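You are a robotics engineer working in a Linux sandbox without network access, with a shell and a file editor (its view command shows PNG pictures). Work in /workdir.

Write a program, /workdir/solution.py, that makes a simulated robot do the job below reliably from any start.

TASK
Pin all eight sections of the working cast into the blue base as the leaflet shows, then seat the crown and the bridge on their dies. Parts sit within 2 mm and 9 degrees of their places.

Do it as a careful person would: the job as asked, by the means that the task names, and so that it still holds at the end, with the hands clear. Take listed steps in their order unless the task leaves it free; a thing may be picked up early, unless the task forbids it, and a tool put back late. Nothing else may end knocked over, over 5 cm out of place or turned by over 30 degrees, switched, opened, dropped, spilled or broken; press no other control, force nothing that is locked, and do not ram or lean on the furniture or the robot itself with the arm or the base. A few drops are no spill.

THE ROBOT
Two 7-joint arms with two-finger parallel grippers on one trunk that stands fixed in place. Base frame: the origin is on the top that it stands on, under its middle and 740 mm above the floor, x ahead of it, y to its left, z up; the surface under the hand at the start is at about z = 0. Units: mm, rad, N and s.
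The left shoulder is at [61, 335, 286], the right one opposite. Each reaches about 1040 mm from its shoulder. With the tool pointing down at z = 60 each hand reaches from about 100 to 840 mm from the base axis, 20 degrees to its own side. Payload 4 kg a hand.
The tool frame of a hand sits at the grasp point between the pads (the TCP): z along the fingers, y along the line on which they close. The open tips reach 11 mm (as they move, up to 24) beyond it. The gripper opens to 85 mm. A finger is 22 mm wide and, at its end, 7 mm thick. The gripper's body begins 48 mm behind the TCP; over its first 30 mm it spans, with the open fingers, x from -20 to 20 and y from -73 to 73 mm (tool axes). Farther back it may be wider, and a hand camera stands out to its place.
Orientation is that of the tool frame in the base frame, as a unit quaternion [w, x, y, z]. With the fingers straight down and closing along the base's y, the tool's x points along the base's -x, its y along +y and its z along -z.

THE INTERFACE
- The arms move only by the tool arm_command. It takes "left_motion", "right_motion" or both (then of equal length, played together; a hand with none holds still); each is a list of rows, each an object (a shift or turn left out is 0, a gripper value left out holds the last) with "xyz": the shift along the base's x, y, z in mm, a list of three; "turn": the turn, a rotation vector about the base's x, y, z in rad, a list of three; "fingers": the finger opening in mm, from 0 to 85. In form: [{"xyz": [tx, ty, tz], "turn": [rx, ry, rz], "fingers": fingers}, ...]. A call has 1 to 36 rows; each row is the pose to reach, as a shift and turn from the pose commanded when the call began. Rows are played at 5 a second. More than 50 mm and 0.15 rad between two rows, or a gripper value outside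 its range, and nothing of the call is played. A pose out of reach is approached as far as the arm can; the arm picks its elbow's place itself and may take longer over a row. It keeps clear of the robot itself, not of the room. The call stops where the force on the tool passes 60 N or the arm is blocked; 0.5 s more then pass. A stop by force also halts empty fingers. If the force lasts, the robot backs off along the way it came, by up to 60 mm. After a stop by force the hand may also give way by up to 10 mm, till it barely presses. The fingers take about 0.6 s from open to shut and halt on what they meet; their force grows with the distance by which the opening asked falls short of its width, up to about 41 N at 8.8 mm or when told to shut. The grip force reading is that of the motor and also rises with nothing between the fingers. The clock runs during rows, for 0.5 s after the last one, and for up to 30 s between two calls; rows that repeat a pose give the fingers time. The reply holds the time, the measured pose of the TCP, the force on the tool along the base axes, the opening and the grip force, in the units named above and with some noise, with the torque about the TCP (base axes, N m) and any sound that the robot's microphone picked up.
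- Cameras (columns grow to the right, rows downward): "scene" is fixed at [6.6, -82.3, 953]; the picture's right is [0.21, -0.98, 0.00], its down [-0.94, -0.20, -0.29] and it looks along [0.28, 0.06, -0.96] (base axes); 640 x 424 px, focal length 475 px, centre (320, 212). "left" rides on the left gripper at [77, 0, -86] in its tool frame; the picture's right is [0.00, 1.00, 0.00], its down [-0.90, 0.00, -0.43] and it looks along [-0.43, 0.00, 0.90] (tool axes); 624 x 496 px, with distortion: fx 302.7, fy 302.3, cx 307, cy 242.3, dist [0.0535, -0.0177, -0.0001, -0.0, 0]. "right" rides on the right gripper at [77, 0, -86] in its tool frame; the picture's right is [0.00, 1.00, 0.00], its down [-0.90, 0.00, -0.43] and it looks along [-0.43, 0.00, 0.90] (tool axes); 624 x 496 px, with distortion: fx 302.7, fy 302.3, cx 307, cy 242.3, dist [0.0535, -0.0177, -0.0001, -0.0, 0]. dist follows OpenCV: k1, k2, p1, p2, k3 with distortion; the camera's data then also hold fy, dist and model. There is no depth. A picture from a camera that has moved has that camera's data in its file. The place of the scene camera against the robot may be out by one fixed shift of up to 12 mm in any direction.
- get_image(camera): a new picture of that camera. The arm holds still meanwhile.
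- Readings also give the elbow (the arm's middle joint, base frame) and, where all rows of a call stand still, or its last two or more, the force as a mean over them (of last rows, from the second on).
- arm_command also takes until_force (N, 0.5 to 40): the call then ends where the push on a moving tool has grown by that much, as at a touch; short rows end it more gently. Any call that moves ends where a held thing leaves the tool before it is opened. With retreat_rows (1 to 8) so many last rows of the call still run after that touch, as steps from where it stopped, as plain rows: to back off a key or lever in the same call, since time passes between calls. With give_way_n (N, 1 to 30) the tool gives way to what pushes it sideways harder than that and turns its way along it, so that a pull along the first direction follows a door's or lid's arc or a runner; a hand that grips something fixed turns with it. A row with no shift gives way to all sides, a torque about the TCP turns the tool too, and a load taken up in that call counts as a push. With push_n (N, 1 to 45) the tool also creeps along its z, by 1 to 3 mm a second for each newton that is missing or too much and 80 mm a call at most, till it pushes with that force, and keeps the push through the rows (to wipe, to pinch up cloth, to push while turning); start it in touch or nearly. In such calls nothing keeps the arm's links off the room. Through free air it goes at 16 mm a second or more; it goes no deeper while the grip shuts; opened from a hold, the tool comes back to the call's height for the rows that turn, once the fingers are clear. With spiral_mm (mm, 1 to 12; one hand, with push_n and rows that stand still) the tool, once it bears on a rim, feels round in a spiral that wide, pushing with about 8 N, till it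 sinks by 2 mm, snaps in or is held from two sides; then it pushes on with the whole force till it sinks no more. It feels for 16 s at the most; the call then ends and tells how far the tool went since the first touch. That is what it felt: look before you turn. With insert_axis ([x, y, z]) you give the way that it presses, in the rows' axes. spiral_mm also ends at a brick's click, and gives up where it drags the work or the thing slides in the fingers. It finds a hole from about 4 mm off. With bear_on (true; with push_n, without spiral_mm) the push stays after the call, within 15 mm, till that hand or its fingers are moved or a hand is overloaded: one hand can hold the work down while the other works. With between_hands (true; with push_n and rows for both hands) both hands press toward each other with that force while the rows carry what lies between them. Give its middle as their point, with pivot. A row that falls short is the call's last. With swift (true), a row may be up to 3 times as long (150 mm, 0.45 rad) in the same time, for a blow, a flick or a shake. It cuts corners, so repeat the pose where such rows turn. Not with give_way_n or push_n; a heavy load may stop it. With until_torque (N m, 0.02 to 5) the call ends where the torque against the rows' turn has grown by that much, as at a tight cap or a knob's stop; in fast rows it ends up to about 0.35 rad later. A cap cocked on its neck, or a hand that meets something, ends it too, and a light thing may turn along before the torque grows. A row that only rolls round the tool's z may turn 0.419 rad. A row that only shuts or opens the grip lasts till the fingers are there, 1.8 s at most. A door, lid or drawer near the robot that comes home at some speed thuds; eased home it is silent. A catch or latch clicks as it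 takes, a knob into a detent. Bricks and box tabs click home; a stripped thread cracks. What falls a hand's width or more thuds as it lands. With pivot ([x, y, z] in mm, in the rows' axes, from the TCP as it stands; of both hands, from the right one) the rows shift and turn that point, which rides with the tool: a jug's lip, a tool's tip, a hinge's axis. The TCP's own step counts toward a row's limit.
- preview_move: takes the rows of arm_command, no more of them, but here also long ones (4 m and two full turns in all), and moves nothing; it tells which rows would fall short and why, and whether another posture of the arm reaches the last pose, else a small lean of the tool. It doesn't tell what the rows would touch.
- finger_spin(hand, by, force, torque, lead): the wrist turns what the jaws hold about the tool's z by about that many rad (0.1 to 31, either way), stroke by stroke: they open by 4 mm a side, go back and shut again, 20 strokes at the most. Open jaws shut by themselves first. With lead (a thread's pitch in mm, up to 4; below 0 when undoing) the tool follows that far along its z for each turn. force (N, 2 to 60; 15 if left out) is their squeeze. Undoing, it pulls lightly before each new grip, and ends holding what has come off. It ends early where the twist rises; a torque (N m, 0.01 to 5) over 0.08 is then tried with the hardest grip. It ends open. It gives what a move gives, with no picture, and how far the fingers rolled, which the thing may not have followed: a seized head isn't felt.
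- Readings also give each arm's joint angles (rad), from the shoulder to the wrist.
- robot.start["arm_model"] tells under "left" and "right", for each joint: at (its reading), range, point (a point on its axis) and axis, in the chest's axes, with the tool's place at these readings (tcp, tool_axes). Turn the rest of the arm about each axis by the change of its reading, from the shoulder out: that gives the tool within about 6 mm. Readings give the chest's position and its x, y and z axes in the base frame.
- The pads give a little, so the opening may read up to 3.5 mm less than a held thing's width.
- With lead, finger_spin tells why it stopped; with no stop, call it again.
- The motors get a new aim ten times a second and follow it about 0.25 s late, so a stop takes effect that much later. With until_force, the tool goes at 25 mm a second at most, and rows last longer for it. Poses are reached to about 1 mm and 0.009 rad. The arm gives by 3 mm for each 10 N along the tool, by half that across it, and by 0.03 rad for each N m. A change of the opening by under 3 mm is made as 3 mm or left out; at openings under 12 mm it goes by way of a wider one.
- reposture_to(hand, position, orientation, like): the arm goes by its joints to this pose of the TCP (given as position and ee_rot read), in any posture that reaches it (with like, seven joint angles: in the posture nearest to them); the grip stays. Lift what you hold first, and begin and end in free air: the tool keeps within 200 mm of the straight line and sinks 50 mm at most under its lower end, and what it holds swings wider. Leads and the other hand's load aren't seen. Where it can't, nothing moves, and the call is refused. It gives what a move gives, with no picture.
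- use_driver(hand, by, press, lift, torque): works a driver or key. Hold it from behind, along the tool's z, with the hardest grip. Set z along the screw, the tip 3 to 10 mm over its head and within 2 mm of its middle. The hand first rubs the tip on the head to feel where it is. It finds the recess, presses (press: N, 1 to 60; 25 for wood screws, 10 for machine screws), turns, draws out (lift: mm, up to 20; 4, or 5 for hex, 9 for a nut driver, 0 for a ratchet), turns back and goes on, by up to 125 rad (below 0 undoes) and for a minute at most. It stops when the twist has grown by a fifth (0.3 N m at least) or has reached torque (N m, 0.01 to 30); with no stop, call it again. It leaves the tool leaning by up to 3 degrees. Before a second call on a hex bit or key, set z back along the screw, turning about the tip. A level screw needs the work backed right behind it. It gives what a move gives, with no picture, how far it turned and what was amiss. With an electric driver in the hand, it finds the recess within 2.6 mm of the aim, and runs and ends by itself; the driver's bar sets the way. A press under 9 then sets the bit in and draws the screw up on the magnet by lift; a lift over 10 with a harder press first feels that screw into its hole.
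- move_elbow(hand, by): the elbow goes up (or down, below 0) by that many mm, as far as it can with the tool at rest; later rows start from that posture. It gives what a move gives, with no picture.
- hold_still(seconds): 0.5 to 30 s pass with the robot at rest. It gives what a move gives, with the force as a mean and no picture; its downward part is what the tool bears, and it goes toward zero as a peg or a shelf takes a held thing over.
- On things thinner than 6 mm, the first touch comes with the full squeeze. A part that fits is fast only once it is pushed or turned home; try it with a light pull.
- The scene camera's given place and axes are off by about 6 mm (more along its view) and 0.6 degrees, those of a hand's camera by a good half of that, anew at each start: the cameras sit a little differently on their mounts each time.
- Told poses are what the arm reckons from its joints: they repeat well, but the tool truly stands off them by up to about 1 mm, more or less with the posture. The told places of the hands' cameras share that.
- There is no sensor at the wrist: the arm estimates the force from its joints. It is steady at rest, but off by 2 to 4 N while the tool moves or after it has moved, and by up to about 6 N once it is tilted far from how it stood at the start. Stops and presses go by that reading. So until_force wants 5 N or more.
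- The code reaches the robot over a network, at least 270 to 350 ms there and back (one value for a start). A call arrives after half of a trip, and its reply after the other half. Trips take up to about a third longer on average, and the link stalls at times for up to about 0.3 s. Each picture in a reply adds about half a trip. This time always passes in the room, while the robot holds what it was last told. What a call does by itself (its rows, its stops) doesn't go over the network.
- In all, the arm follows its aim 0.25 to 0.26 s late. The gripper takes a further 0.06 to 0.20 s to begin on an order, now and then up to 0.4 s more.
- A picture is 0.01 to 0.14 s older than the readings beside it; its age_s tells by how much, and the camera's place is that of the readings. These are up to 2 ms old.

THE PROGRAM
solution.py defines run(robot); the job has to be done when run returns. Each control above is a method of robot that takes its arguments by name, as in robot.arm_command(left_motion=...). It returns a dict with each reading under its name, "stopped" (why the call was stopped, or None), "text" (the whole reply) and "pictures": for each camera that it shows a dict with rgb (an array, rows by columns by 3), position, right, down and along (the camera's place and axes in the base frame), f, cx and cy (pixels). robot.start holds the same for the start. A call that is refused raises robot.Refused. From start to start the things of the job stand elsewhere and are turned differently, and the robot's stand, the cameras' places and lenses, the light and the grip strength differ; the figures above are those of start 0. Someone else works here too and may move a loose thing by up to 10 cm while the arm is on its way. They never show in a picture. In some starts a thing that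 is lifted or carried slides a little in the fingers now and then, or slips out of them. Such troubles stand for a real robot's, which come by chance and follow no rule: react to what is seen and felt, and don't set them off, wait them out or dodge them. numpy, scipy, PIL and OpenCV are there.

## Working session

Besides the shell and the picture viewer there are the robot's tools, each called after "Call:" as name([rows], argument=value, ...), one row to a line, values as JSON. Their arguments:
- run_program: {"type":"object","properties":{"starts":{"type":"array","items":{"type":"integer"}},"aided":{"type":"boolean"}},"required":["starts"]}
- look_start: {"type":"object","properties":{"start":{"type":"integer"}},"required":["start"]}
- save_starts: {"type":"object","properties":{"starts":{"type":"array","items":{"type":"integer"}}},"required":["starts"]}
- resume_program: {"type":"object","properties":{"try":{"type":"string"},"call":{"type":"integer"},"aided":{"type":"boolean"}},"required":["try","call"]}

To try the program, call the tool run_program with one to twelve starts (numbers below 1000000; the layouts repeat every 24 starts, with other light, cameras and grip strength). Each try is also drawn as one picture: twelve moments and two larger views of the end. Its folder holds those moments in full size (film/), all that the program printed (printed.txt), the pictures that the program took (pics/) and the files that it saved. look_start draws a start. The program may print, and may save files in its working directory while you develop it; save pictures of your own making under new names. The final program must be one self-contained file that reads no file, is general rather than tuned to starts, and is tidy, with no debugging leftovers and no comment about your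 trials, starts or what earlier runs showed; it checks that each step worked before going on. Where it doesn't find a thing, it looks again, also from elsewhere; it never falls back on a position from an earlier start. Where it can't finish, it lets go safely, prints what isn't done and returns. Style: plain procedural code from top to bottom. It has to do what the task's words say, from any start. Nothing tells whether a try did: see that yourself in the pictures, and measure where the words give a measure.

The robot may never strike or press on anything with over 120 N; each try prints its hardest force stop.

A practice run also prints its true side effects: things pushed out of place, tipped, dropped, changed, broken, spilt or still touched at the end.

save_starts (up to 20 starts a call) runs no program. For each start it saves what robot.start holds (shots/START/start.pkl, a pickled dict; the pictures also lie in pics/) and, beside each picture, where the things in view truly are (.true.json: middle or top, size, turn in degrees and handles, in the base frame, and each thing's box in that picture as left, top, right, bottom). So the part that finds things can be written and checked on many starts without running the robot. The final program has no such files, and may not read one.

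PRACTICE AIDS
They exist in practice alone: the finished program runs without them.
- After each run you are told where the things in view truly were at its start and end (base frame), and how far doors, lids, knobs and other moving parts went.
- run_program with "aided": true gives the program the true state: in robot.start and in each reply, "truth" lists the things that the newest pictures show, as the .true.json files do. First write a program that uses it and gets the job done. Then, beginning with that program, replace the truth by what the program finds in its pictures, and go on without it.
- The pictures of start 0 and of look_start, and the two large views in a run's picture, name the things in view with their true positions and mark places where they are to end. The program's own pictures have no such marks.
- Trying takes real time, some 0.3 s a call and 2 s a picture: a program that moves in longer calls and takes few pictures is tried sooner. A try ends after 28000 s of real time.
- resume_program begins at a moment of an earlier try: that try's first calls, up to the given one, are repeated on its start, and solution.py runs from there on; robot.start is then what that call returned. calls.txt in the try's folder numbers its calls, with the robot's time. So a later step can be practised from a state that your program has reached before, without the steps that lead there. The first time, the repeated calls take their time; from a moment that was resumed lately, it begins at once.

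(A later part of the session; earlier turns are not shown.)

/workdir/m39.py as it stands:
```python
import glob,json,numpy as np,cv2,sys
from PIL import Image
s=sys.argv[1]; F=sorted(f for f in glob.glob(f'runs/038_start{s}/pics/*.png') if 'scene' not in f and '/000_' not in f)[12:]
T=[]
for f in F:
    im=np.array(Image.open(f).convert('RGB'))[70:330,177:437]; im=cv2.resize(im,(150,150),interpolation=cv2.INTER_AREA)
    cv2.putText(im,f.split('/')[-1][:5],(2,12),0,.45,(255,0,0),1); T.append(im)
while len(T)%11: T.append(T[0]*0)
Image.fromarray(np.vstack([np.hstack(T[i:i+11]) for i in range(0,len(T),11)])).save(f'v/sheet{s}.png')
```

Call:
run_program(starts=[125,126,127,128,129,130,131,132,133,134,135,136])

```text
start 125: the program ran to its end; ended at 769 s after 371 calls; force stops 0; side effects: none; picture: runs/039_start125/film.png
truly, at the start (base frame, mm): green-tipped die middle [14.0, -131.0, 23.0], turned -42.0 degrees; incisor section middle [51.0, -168.0, 26.0], turned -42.0 degrees; single molar section middle [91.0, -200.0, 24.0], turned -42.0 degrees; blue-tipped die middle [62.0, -110.0, 23.0], turned -42.0 degrees; metal crown middle [107.0, -150.0, 32.0], turned -42.0 degrees; zirconia bridge middle [199.0, -327.0, 32.0], turned -40.0 degrees; toothless section middle [238.0, -360.0, 20.0], turned -40.0 degrees; three-tooth section middle [278.0, -394.0, 26.0], turned -40.0 degrees; red-tipped die middle [246.0, -304.0, 23.0], turned -40.0 degrees; two-molar section middle [292.0, -343.0, 24.0], turned -40.0 degrees; leaflet middle [332.0, 23.0, 133.0], turned -38.0 degrees; die hardener bottle middle [708.0, -197.0, 55.0], turned -51.0 degrees; die holder middle [254.0, -342.0, 17.0], turned -40.0 degrees
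truly, at the end (base frame, mm): green-tipped die middle [270.0, -197.0, 67.0], turned 35.0 degrees; incisor section middle [230.0, -200.0, 70.0], turned -37.0 degrees; single molar section middle [235.0, -146.0, 68.0], turned -130.0 degrees; blue-tipped die middle [253.0, -205.0, 67.0], turned 16.0 degrees; metal crown middle [228.0, -155.0, 82.0], turned -126.0 degrees; zirconia bridge middle [262.0, -201.0, 82.0], turned 25.0 degrees; toothless section middle [261.0, -202.0, 64.0], turned 26.0 degrees; three-tooth section middle [220.0, -172.0, 70.0], turned -106.0 degrees; red-tipped die middle [227.0, -155.0, 67.0], turned -125.0 degrees; two-molar section middle [283.0, -186.0, 68.0], turned 41.0 degrees
All sections, the crown and the bridge are seated.

start 126: the program ran to its end; ended at 772 s after 375 calls; force stops 0; side effects: none; picture: runs/039_start126/film.png
truly, at the start (base frame, mm): green-tipped die middle [199.0, 170.0, 23.0], turned -101.0 degrees; incisor section middle [186.0, 120.0, 26.0], turned -101.0 degrees; single molar section middle [179.0, 68.0, 24.0], turned -101.0 degrees; zirconia bridge middle [91.0, -121.0, 32.0], turned -89.0 degrees; toothless section middle [92.0, -172.0, 20.0], turned -89.0 degrees; three-tooth section middle [92.0, -224.0, 26.0], turned -89.0 degrees; red-tipped die middle [139.0, -141.0, 23.0], turned -89.0 degrees; two-molar section middle [140.0, -201.0, 24.0], turned -89.0 degrees; leaflet middle [461.0, -128.0, 133.0], turned -99.0 degrees; die hardener bottle middle [562.0, -440.0, 55.0], turned -96.0 degrees; die holder middle [213.0, 115.0, 17.0], turned -101.0 degrees; dowel pins box middle [542.0, -570.0, 25.0], turned -87.0 degrees
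truly, at the end (base frame, mm): green-tipped die middle [251.0, -130.0, 67.0], turned -10.0 degrees; incisor section middle [221.0, -104.0, 70.0], turned -82.0 degrees; single molar section middle [263.0, -69.0, 68.0], turned -177.0 degrees; blue-tipped die middle [234.0, -124.0, 67.0], turned -28.0 degrees; metal crown middle [251.0, -70.0, 82.0], turned -170.0 degrees; zirconia bridge middle [243.0, -127.0, 82.0], turned -19.0 degrees; toothless section middle [242.0, -128.0, 64.0], turned -18.0 degrees; three-tooth section middle [234.0, -76.0, 70.0], turned -150.0 degrees; red-tipped die middle [251.0, -70.0, 67.0], turned -170.0 degrees; two-molar section middle [269.0, -131.0, 68.0], turned -3.0 degrees
All sections, the crown and the bridge are seated.

start 127: the program ran to its end; ended at 810 s after 379 calls; force stops 0; side effects: none; picture: runs/039_start127/film.png
truly, at the start (base frame, mm): green-tipped die middle [75.0, -53.0, 23.0], turned -77.0 degrees; incisor section middle [84.0, -104.0, 26.0], turned -77.0 degrees; single molar section middle [98.0, -154.0, 24.0], turned -77.0 degrees; blue-tipped die middle [127.0, -64.0, 23.0], turned -77.0 degrees; metal crown middle [140.0, -122.0, 32.0], turned -77.0 degrees; zirconia bridge middle [352.0, -330.0, 32.0], turned -31.0 degrees; toothless section middle [396.0, -357.0, 20.0], turned -31.0 degrees; three-tooth section middle [441.0, -384.0, 26.0], turned -31.0 degrees; red-tipped die middle [395.0, -300.0, 23.0], turned -31.0 degrees; two-molar section middle [446.0, -331.0, 24.0], turned -31.0 degrees; leaflet middle [388.0, -32.0, 133.0], turned -45.0 degrees; die holder middle [408.0, -336.0, 17.0], turned -31.0 degrees; die holder middle [110.0, -98.0, 17.0],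 turned -77.0 degrees
truly, at the end (base frame, mm): green-tipped die middle [270.0, -197.0, 67.0], turned 34.0 degrees; incisor section middle [230.0, -200.0, 70.0], turned -38.0 degrees; single molar section middle [235.0, -145.0, 68.0], turned -132.0 degrees; blue-tipped die middle [254.0, -205.0, 67.0], turned 16.0 degrees; metal crown middle [228.0, -154.0, 82.0], turned -126.0 degrees; zirconia bridge middle [263.0, -201.0, 82.0], turned 25.0 degrees; toothless section middle [261.0, -202.0, 64.0], turned 26.0 degrees; three-tooth section middle [220.0, -171.0, 70.0], turned -105.0 degrees; red-tipped die middle [227.0, -155.0, 67.0], turned -126.0 degrees; two-molar section middle [283.0, -186.0, 68.0], turned 41.0 degrees
All sections, the crown and the bridge are seated.

start 128: the program ran to its end; ended at 798 s after 374 calls; force stops 0; side effects: none; picture: runs/039_start128/film.png
truly, at the start (base frame, mm): green-tipped die middle [164.0, -23.0, 23.0], turned -73.0 degrees; incisor section middle [176.0, -73.0, 26.0], turned -73.0 degrees; single molar section middle [194.0, -122.0, 24.0], turned -73.0 degrees; blue-tipped die middle [216.0, -30.0, 23.0], turned -73.0 degrees; zirconia bridge middle [262.0, -308.0, 32.0], turned -114.0 degrees; toothless section middle [241.0, -355.0, 20.0], turned -114.0 degrees; three-tooth section middle [219.0, -402.0, 26.0], turned -114.0 degrees; red-tipped die middle [297.0, -347.0, 23.0], turned -114.0 degrees; two-molar section middle [272.0, -401.0, 24.0], turned -114.0 degrees; die hardener bottle middle [562.0, -540.0, 55.0], turned -96.0 degrees; leaflet middle [466.0, -237.0, 133.0], turned -87.0 degrees; dowel pins box middle [542.0, -670.0, 25.0], turned -87.0 degrees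; die holder middle [263.0, -364.0, 17.0], turned -114.0 degrees
truly, at the end (base frame, mm): green-tipped die middle [252.0, -230.0, 67.0], turned -10.0 degrees; incisor section middle [221.0, -204.0, 70.0], turned -83.0 degrees; single molar section middle [263.0, -169.0, 68.0], turned -176.0 degrees; blue-tipped die middle [234.0, -224.0, 67.0], turned -28.0 degrees; metal crown middle [251.0, -170.0, 82.0], turned -171.0 degrees; zirconia bridge middle [244.0, -227.0, 82.0], turned -20.0 degrees; toothless section middle [242.0, -228.0, 64.0], turned -19.0 degrees; three-tooth section middle [234.0, -177.0, 70.0], turned -150.0 degrees; red-tipped die middle [252.0, -170.0, 67.0], turned -171.0 degrees; two-molar section middle [269.0, -232.0, 68.0], turned -4.0 degrees; dowel pins box middle [542.0, -670.0, 25.0], turned -87.0 degrees
All sections, the crown and the bridge are seated.

start 129: the program ran to its end; ended at 861 s after 414 calls; force stops 0; side effects: none; picture: runs/039_start129/film.png
truly, at the start (base frame, mm): green-tipped die middle [166.0, 69.0, 23.0], turned -114.0 degrees; incisor section middle [143.0, 23.0, 26.0], turned -113.0 degrees; single molar section middle [124.0, -26.0, 24.0], turned -114.0 degrees; blue-tipped die middle [201.0, 30.0, 23.0], turned -114.0 degrees; metal crown middle [177.0, -25.0, 32.0], turned -114.0 degrees; zirconia bridge middle [166.0, -358.0, 32.0], turned -87.0 degrees; toothless section middle [168.0, -409.0, 20.0], turned -87.0 degrees; three-tooth section middle [170.0, -461.0, 26.0], turned -87.0 degrees; red-tipped die middle [215.0, -376.0, 23.0], turned -87.0 degrees; two-molar section middle [217.0, -436.0, 24.0], turned -87.0 degrees; leaflet middle [434.0, -195.0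, 133.0], turned -99.0 degrees; die hardener bottle middle [562.0, -540.0, 55.0], turned -96.0 degrees; dowel pins box middle [542.0, -670.0, 25.0], turned -87.0 degrees; die holder middle [192.0, -407.0, 17.0], turned -87.0 degrees
truly, at the end (base frame, mm): green-tipped die middle [252.0, -230.0, 67.0], turned -10.0 degrees; incisor section middle [222.0, -204.0, 70.0], turned -82.0 degrees; single molar section middle [263.0, -169.0, 68.0], turned -180.0 degrees; blue-tipped die middle [234.0, -224.0, 67.0], turned -29.0 degrees; metal crown middle [252.0, -170.0, 82.0], turned -171.0 degrees; zirconia bridge middle [244.0, -228.0, 82.0], turned -19.0 degrees; toothless section middle [242.0, -228.0, 64.0], turned -19.0 degrees; three-tooth section middle [234.0, -177.0, 70.0], turned -150.0 degrees; red-tipped die middle [251.0, -170.0, 67.0], turned -170.0 degrees; two-molar section middle [269.0, -231.0, 68.0], turned -4.0 degrees; die holder middle [223.0, -438.0, 17.0], turned -88.0 degrees; dowel pins box middle [542.0, -670.0, 25.0], turned -87.0 degrees
All sections, the crown and the bridge are seated.

start 130: the program ran to its end; ended at 842 s after 398 calls; force stops 0; side effects: none; picture: runs/039_start130/film.png
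truly, at the start (base frame, mm): green-tipped die middle [208.0, 14.0, 23.0], turned -71.0 degrees; incisor section middle [222.0, -36.0, 26.0], turned -71.0 degrees; single molar section middle [242.0, -84.0, 24.0], turned -71.0 degrees; blue-tipped die middle [260.0, 9.0, 23.0], turned -71.0 degrees; metal crown middle [280.0, -47.0, 32.0], turned -71.0 degrees; zirconia bridge middle [207.0, -392.0, 32.0], turned -68.0 degrees; toothless section middle [226.0, -439.0, 20.0], turned -68.0 degrees; three-tooth section middle [246.0, -487.0, 26.0], turned -68.0 degrees; red-tipped die middle [259.0, -393.0, 23.0], turned -68.0 degrees; two-molar section middle [282.0, -448.0, 24.0], turned -68.0 degrees; die hardener bottle middle [562.0, -540.0, 55.0], turned -96.0 degrees; dowel pins box middle [542.0, -670.0, 25.0], turned -87.0 degrees; leaflet middle [460.0, -234.0, 133.0], turned -97.0 degrees; die holder middle [248.0, -430.0, 17.0], turned -68.0 degrees; die holder middle [248.0, -27.0, 17.0], turned -71.0 degrees
truly, at the end (base frame, mm): green-tipped die middle [252.0, -230.0, 67.0], turned -10.0 degrees; incisor section middle [221.0, -204.0, 70.0], turned -82.0 degrees; single molar section middle [263.0, -169.0, 68.0], turned -179.0 degrees; blue-tipped die middle [234.0, -224.0, 67.0], turned -29.0 degrees; metal crown middle [251.0, -170.0, 82.0], turned -171.0 degrees; zirconia bridge middle [244.0, -227.0, 82.0], turned -21.0 degrees; toothless section middle [242.0, -228.0, 64.0], turned -19.0 degrees; three-tooth section middle [234.0, -176.0, 70.0], turned -150.0 degrees; red-tipped die middle [251.0, -170.0, 67.0], turned -170.0 degrees; two-molar section middle [269.0, -232.0, 68.0], turned -2.0 degrees; die holder middle [249.0, -471.0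, 17.0], turned -71.0 degrees; dowel pins box middle [542.0, -670.0, 25.0], turned -87.0 degrees
All sections, the crown and the bridge are seated.

start 131: the program ran to its end; ended at 907 s after 407 calls; force stops 0; side effects: none; picture: runs/039_start131/film.png
truly, at the start (base frame, mm): green-tipped die middle [66.0, -105.0, 23.0], turned -12.0 degrees; incisor section middle [117.0, -119.0, 26.0], turned -12.0 degrees; single molar section middle [168.0, -127.0, 24.0], turned -12.0 degrees; blue-tipped die middle [97.0, -63.0, 23.0], turned -12.0 degrees; zirconia bridge middle [215.0, -420.0, 32.0], turned -11.0 degrees; toothless section middle [265.0, -430.0, 20.0], turned -11.0 degrees; three-tooth section middle [317.0, -440.0, 26.0], turned -11.0 degrees; red-tipped die middle [245.0, -377.0, 23.0], turned -11.0 degrees; two-molar section middle [304.0, -389.0, 24.0], turned -11.0 degrees; leaflet middle [379.0, -29.0, 133.0], turned -47.0 degrees; die hardener bottle middle [708.0, -197.0, 55.0], turned -51.0 degrees; die holder middle [270.0, -406.0, 17.0], turned -11.0 degrees; dowel pins box middle [786.0, -303.0, 25.0], turned -42.0 degrees
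truly, at the end (base frame, mm): green-tipped die middle [270.0, -197.0, 67.0], turned 35.0 degrees; incisor section middle [230.0, -200.0, 70.0], turned -38.0 degrees; single molar section middle [235.0, -145.0, 68.0], turned -132.0 degrees; blue-tipped die middle [253.0, -205.0, 67.0], turned 16.0 degrees; metal crown middle [227.0, -155.0, 82.0], turned -125.0 degrees; zirconia bridge middle [262.0, -200.0, 82.0], turned 24.0 degrees; toothless section middle [261.0, -202.0, 64.0], turned 27.0 degrees; three-tooth section middle [220.0, -171.0, 70.0], turned -105.0 degrees; red-tipped die middle [227.0, -155.0, 67.0], turned -125.0 degrees; two-molar section middle [283.0, -186.0, 68.0], turned 41.0 degrees; die holder middle [270.0, -406.0, 17.0], turned -11.0 degrees
All sections, the crown and the bridge are seated.

start 132: the program ran to its end; ended at 734 s after 369 calls; force stops 0; side effects: none; picture: runs/039_start132/film.png
truly, at the start (base frame, mm): green-tipped die middle [129.0, -9.0, 23.0], turned -69.0 degrees; incisor section middle [145.0, -59.0, 26.0], turned -69.0 degrees; single molar section middle [167.0, -106.0, 24.0], turned -69.0 degrees; blue-tipped die middle [182.0, -12.0, 23.0], turned -69.0 degrees; metal crown middle [204.0, -68.0, 32.0], turned -69.0 degrees; zirconia bridge middle [223.0, -327.0, 32.0], turned -9.0 degrees; toothless section middle [273.0, -336.0, 20.0], turned -9.0 degrees; three-tooth section middle [325.0, -344.0, 26.0], turned -9.0 degrees; red-tipped die middle [252.0, -283.0, 23.0], turned -9.0 degrees; two-molar section middle [311.0, -293.0, 24.0], turned -9.0 degrees; leaflet middle [422.0, -30.0, 133.0], turned -43.0 degrees; die hardener bottle middle [708.0, -197.0, 55.0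], turned -51.0 degrees; die holder middle [277.0, -312.0, 17.0], turned -9.0 degrees
truly, at the end (base frame, mm): green-tipped die middle [270.0, -197.0, 67.0], turned 35.0 degrees; incisor section middle [230.0, -200.0, 70.0], turned -37.0 degrees; single molar section middle [235.0, -145.0, 68.0], turned -131.0 degrees; blue-tipped die middle [253.0, -205.0, 67.0], turned 17.0 degrees; metal crown middle [227.0, -155.0, 82.0], turned -126.0 degrees; zirconia bridge middle [263.0, -201.0, 82.0], turned 25.0 degrees; toothless section middle [261.0, -202.0, 64.0], turned 27.0 degrees; three-tooth section middle [220.0, -171.0, 70.0], turned -105.0 degrees; red-tipped die middle [227.0, -155.0, 67.0], turned -126.0 degrees; two-molar section middle [283.0, -186.0, 68.0], turned 41.0 degrees
All sections, the crown and the bridge are seated.

start 133: the program ran to its end; ended at 833 s after 393 calls; force stops 0; side effects: none; picture: runs/039_start133/film.png
truly, at the start (base frame, mm): green-tipped die middle [242.0, 13.0, 23.0], turned -117.0 degrees; incisor section middle [215.0, -32.0, 26.0], turned -117.0 degrees; single molar section middle [194.0, -79.0, 24.0], turned -117.0 degrees; blue-tipped die middle [274.0, -28.0, 23.0], turned -117.0 degrees; metal crown middle [247.0, -82.0, 32.0], turned -117.0 degrees; zirconia bridge middle [219.0, -362.0, 32.0], turned -89.0 degrees; toothless section middle [220.0, -413.0, 20.0], turned -89.0 degrees; three-tooth section middle [221.0, -466.0, 26.0], turned -89.0 degrees; red-tipped die middle [268.0, -383.0, 23.0], turned -89.0 degrees; two-molar section middle [268.0, -442.0, 24.0], turned -89.0 degrees; die hardener bottle middle [562.0, -540.0, 55.0], turned -96.0 degrees;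 leaflet middle [467.0, -238.0, 133.0], turned -93.0 degrees; dowel pins box middle [542.0, -670.0, 25.0], turned -87.0 degrees; die holder middle [244.0, -413.0, 17.0], turned -89.0 degrees; die holder middle [240.0, -44.0, 17.0], turned -117.0 degrees
truly, at the end (base frame, mm): green-tipped die middle [252.0, -230.0, 67.0], turned -10.0 degrees; incisor section middle [221.0, -204.0, 70.0], turned -83.0 degrees; single molar section middle [263.0, -169.0, 68.0], turned -177.0 degrees; blue-tipped die middle [234.0, -224.0, 67.0], turned -29.0 degrees; metal crown middle [251.0, -170.0, 82.0], turned -171.0 degrees; zirconia bridge middle [244.0, -228.0, 82.0], turned -19.0 degrees; toothless section middle [242.0, -228.0, 64.0], turned -18.0 degrees; three-tooth section middle [234.0, -177.0, 70.0], turned -150.0 degrees; red-tipped die middle [252.0, -170.0, 67.0], turned -170.0 degrees; two-molar section middle [269.0, -231.0, 68.0], turned -3.0 degrees; dowel pins box middle [542.0, -670.0, 25.0], turned -87.0 degrees; die holder middle [244.0, -413.0, 17.0], turned -89.0 degrees
All sections, the crown and the bridge are seated.

start 134: the program ran to its end; ended at 875 s after 434 calls; force stops 0; side effects: none; picture: runs/039_start134/film.png
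truly, at the start (base frame, mm): green-tipped die middle [191.0, 110.0, 23.0], turned -83.0 degrees; incisor section middle [194.0, 58.0, 26.0], turned -83.0 degrees; single molar section middle [203.0, 7.0, 24.0], turned -83.0 degrees; blue-tipped die middle [241.0, 94.0, 23.0], turned -83.0 degrees; zirconia bridge middle [217.0, -253.0, 32.0], turned -126.0 degrees; toothless section middle [187.0, -295.0, 20.0], turned -126.0 degrees; three-tooth section middle [157.0, -337.0, 26.0], turned -126.0 degrees; red-tipped die middle [244.0, -298.0, 23.0], turned -126.0 degrees; two-molar section middle [209.0, -347.0, 24.0], turned -126.0 degrees; die hardener bottle middle [512.0, -490.0, 55.0], turned -96.0 degrees; leaflet middle [458.0, -199.0, 133.0], turned -89.0 degrees; dowel pins box middle [492.0, -620.0, 25.0], turned -87.0 degrees; die holder middle [207.0, -309.0, 17.0], turned -126.0 degrees; die holder middle [221.0, 62.0, 17.0], turned -83.0 degrees
truly, at the end (base frame, mm): green-tipped die middle [202.0, -180.0, 67.0], turned -10.0 degrees; incisor section middle [171.0, -154.0, 70.0], turned -83.0 degrees; single molar section middle [213.0, -119.0, 68.0], turned -175.0 degrees; blue-tipped die middle [184.0, -174.0, 67.0], turned -29.0 degrees; metal crown middle [202.0, -121.0, 82.0], turned -171.0 degrees; zirconia bridge middle [194.0, -177.0, 82.0], turned -21.0 degrees; toothless section middle [192.0, -178.0, 64.0], turned -19.0 degrees; three-tooth section middle [184.0, -127.0, 70.0], turned -151.0 degrees; red-tipped die middle [201.0, -120.0, 67.0], turned -170.0 degrees; two-molar section middle [219.0, -182.0, 68.0], turned -4.0 degrees; dowel pins box middle [492.0, -620.0, 25.0], turned -87.0 degrees; die hardener bottle middle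 [512.0, -490.0, 55.0], turned -96.0 degrees
All sections, the crown and the bridge are seated.

start 135: the program ran to its end; ended at 790 s after 365 calls; force stops 0; side effects: none; picture: runs/039_start135/film.png
truly, at the start (base frame, mm): green-tipped die middle [131.0, -39.0, 23.0], turned -100.0 degrees; incisor section middle [119.0, -90.0, 26.0], turned -100.0 degrees; single molar section middle [113.0, -142.0, 24.0], turned -100.0 degrees; blue-tipped die middle [174.0, -69.0, 23.0], turned -100.0 degrees; zirconia bridge middle [289.0, -341.0, 32.0], turned -96.0 degrees; toothless section middle [284.0, -392.0, 20.0], turned -96.0 degrees; three-tooth section middle [279.0, -444.0, 26.0], turned -96.0 degrees; red-tipped die middle [335.0, -367.0, 23.0], turned -96.0 degrees; two-molar section middle [329.0, -427.0, 24.0], turned -96.0 degrees; leaflet middle [490.0, -189.0, 133.0], turned -93.0 degrees; die hardener bottle middle [562.0, -540.0, 55.0], turned -96.0 degrees; die holder middle [308.0, -395.0, 17.0], turned -96.0 degrees; dowel pins box middle [542.0, -670.0, 25.0], turned -87.0 degrees
truly, at the end (base frame, mm): green-tipped die middle [252.0, -230.0, 67.0], turned -10.0 degrees; incisor section middle [221.0, -204.0, 70.0], turned -83.0 degrees; single molar section middle [263.0, -169.0, 68.0], turned -176.0 degrees; blue-tipped die middle [234.0, -224.0, 67.0], turned -29.0 degrees; metal crown middle [251.0, -170.0, 82.0], turned -171.0 degrees; zirconia bridge middle [244.0, -227.0, 82.0], turned -20.0 degrees; toothless section middle [242.0, -228.0, 64.0], turned -19.0 degrees; three-tooth section middle [234.0, -177.0, 70.0], turned -150.0 degrees; red-tipped die middle [251.0, -170.0, 67.0],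 turned -170.0 degrees; two-molar section middle [269.0, -232.0, 68.0], turned -4.0 degrees; dowel pins box middle [542.0, -670.0, 25.0], turned -87.0 degrees
All sections, the crown and the bridge are seated.

start 136: the program ran to its end; ended at 1447 s after 642 calls; force stops 0; side effects: none; picture: runs/039_start136/film.png
truly, at the start (base frame, mm): green-tipped die middle [85.0, -145.0, 23.0], turned -71.0 degrees; incisor section middle [99.0, -196.0, 26.0], turned -71.0 degrees; single molar section middle [119.0, -244.0, 24.0], turned -71.0 degrees; zirconia bridge middle [310.0, -313.0, 32.0], turned -13.0 degrees; toothless section middle [360.0, -324.0, 20.0], turned -13.0 degrees; three-tooth section middle [411.0, -336.0, 26.0], turned -13.0 degrees; red-tipped die middle [341.0, -271.0, 23.0], turned -13.0 degrees; two-molar section middle [400.0, -284.0, 24.0], turned -13.0 degrees; leaflet middle [367.0, -19.0, 133.0], turned -48.0 degrees; die hardener bottle middle [708.0, -197.0, 55.0], turned -51.0 degrees; die holder middle [365.0, -301.0, 17.0], turned -13.0 degrees
truly, at the end (base frame, mm): green-tipped die middle [270.0, -197.0, 67.0], turned 35.0 degrees; incisor section middle [230.0, -200.0, 70.0], turned -38.0 degrees; single molar section middle [235.0, -145.0, 68.0], turned -131.0 degrees; blue-tipped die middle [253.0, -205.0, 67.0], turned 17.0 degrees; metal crown middle [228.0, -155.0, 82.0], turned -126.0 degrees; zirconia bridge middle [262.0, -201.0, 82.0], turned 25.0 degrees; toothless section middle [261.0, -202.0, 64.0], turned 26.0 degrees; three-tooth section middle [219.0, -172.0, 70.0], turned -105.0 degrees; red-tipped die middle [227.0, -155.0, 67.0], turned -126.0 degrees; two-molar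 section middle [283.0, -186.0, 68.0], turned 41.0 degrees
All sections, the crown and the bridge are seated.
```

```bash
cd /workdir; for s in $(seq 125 136); do echo -n "$s:$(grep -c get_image runs/039_start$s/calls.txt) "; done; echo; sed -i 's/038_start/03[89]_start/; s/(150,150)/(125,125)/; s/%11/%14/; s/i+11/i+14/; s/,11)/,14)/' m39.py; for s in 136 134 129 131; do python m39.py $s; done
```

```text
125:70 126:73 127:73 128:73 129:79 130:76 131:73 132:70 133:76 134:82 135:70 136:109 
```

View /workdir/v/sheet136.png

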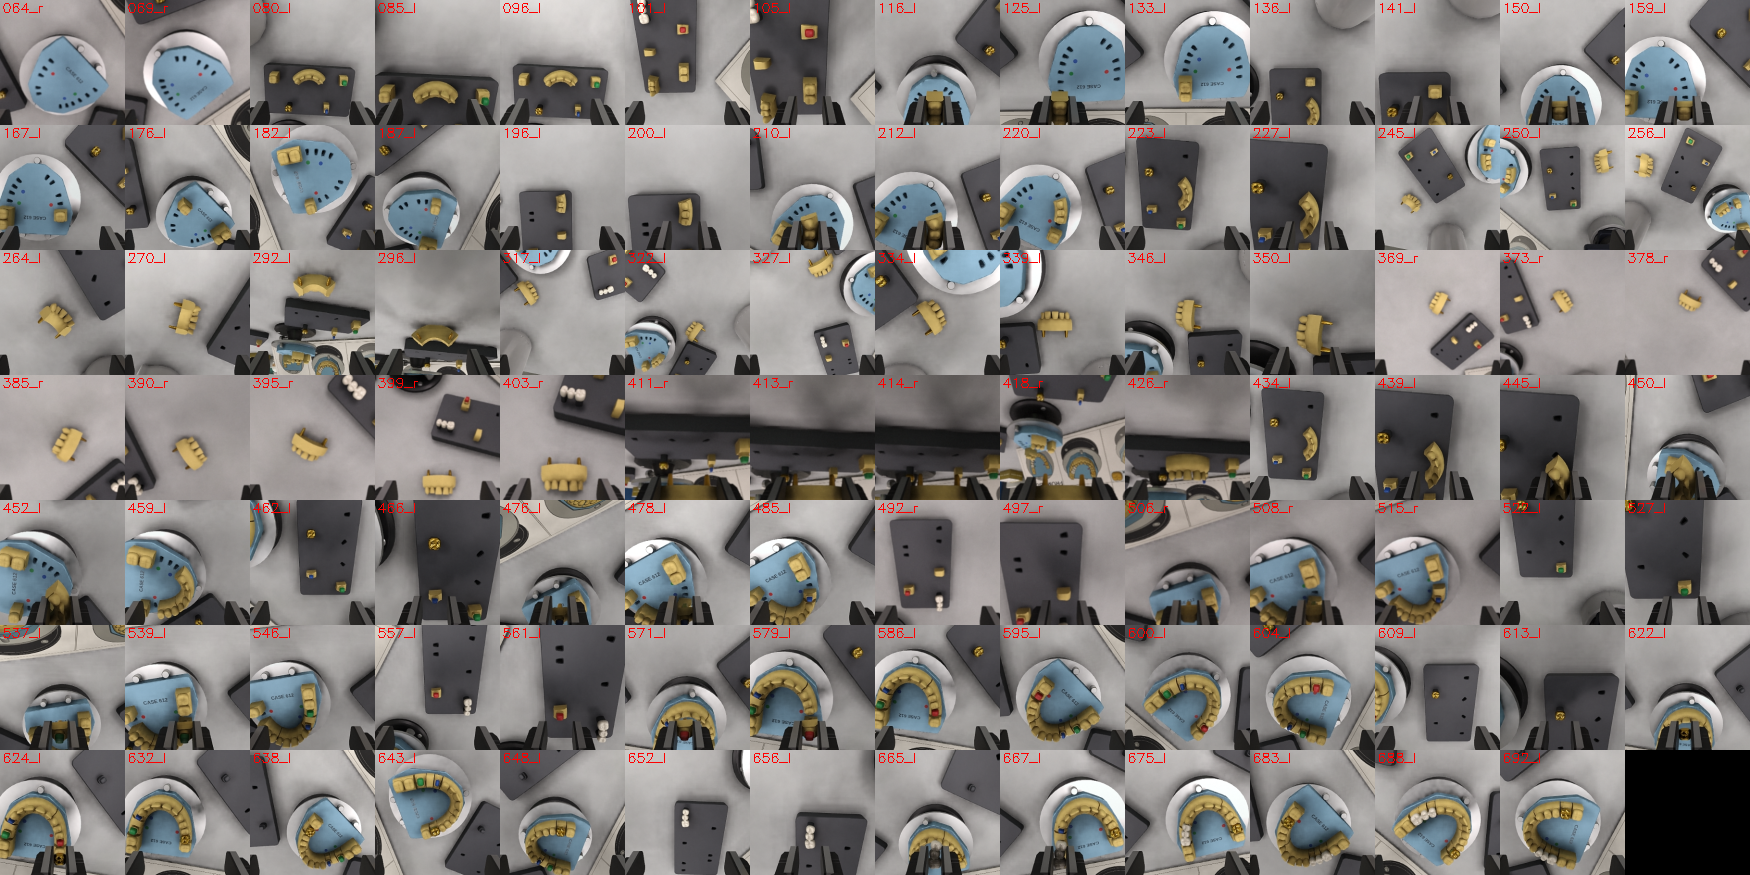

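View /workdir/v/sheet134.png

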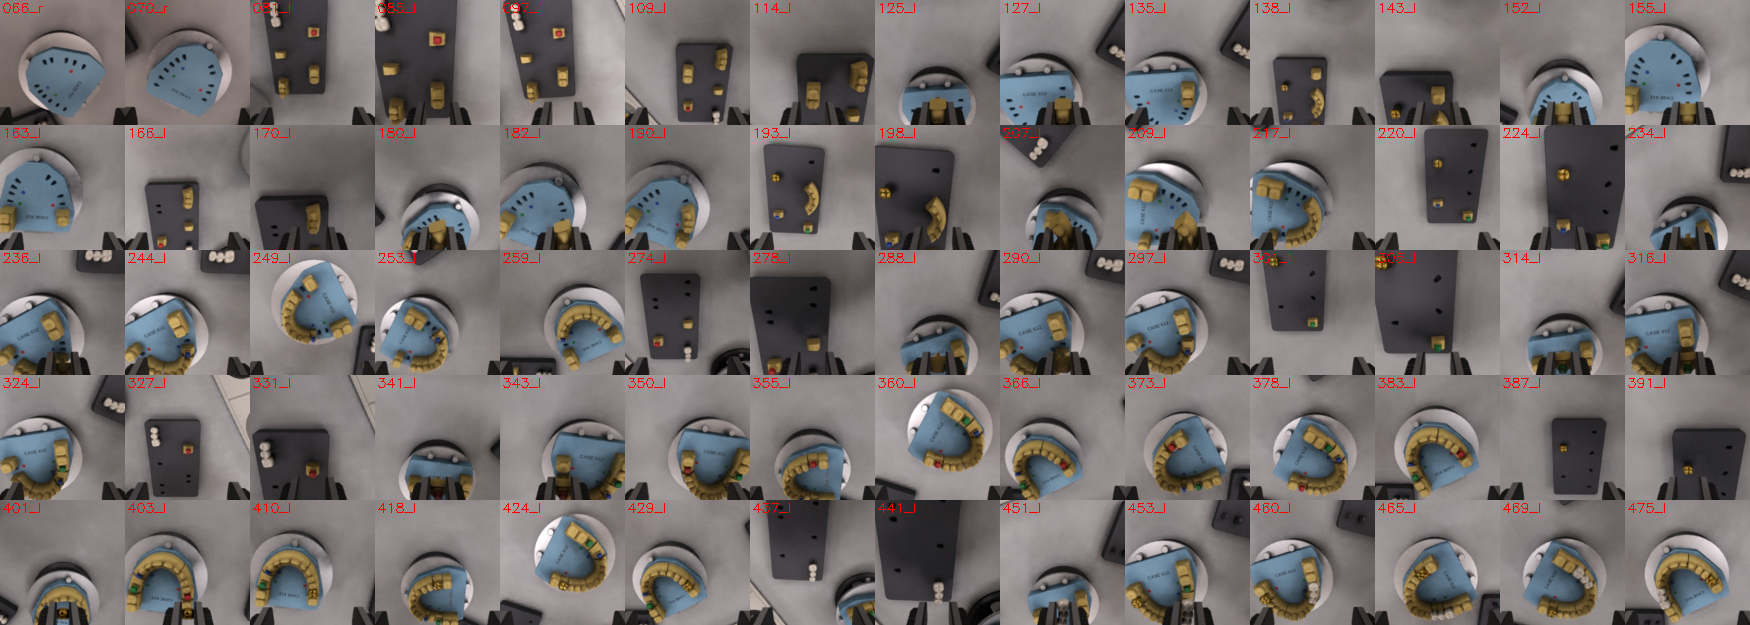

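```bash
cd /workdir; md5sum solution.py runs/038_start113/solution.py runs/039_start136/solution.py; cat runs/03[89]_start*/printed.txt | sort | uniq -c
```

```text
7f239636aeaa0acbb46bfb0f9d706b89  solution.py
7f239636aeaa0acbb46bfb0f9d706b89  runs/038_start113/solution.py
7f239636aeaa0acbb46bfb0f9d706b89  runs/039_start136/solution.py
     24 All sections, the crown and the bridge are seated.
```

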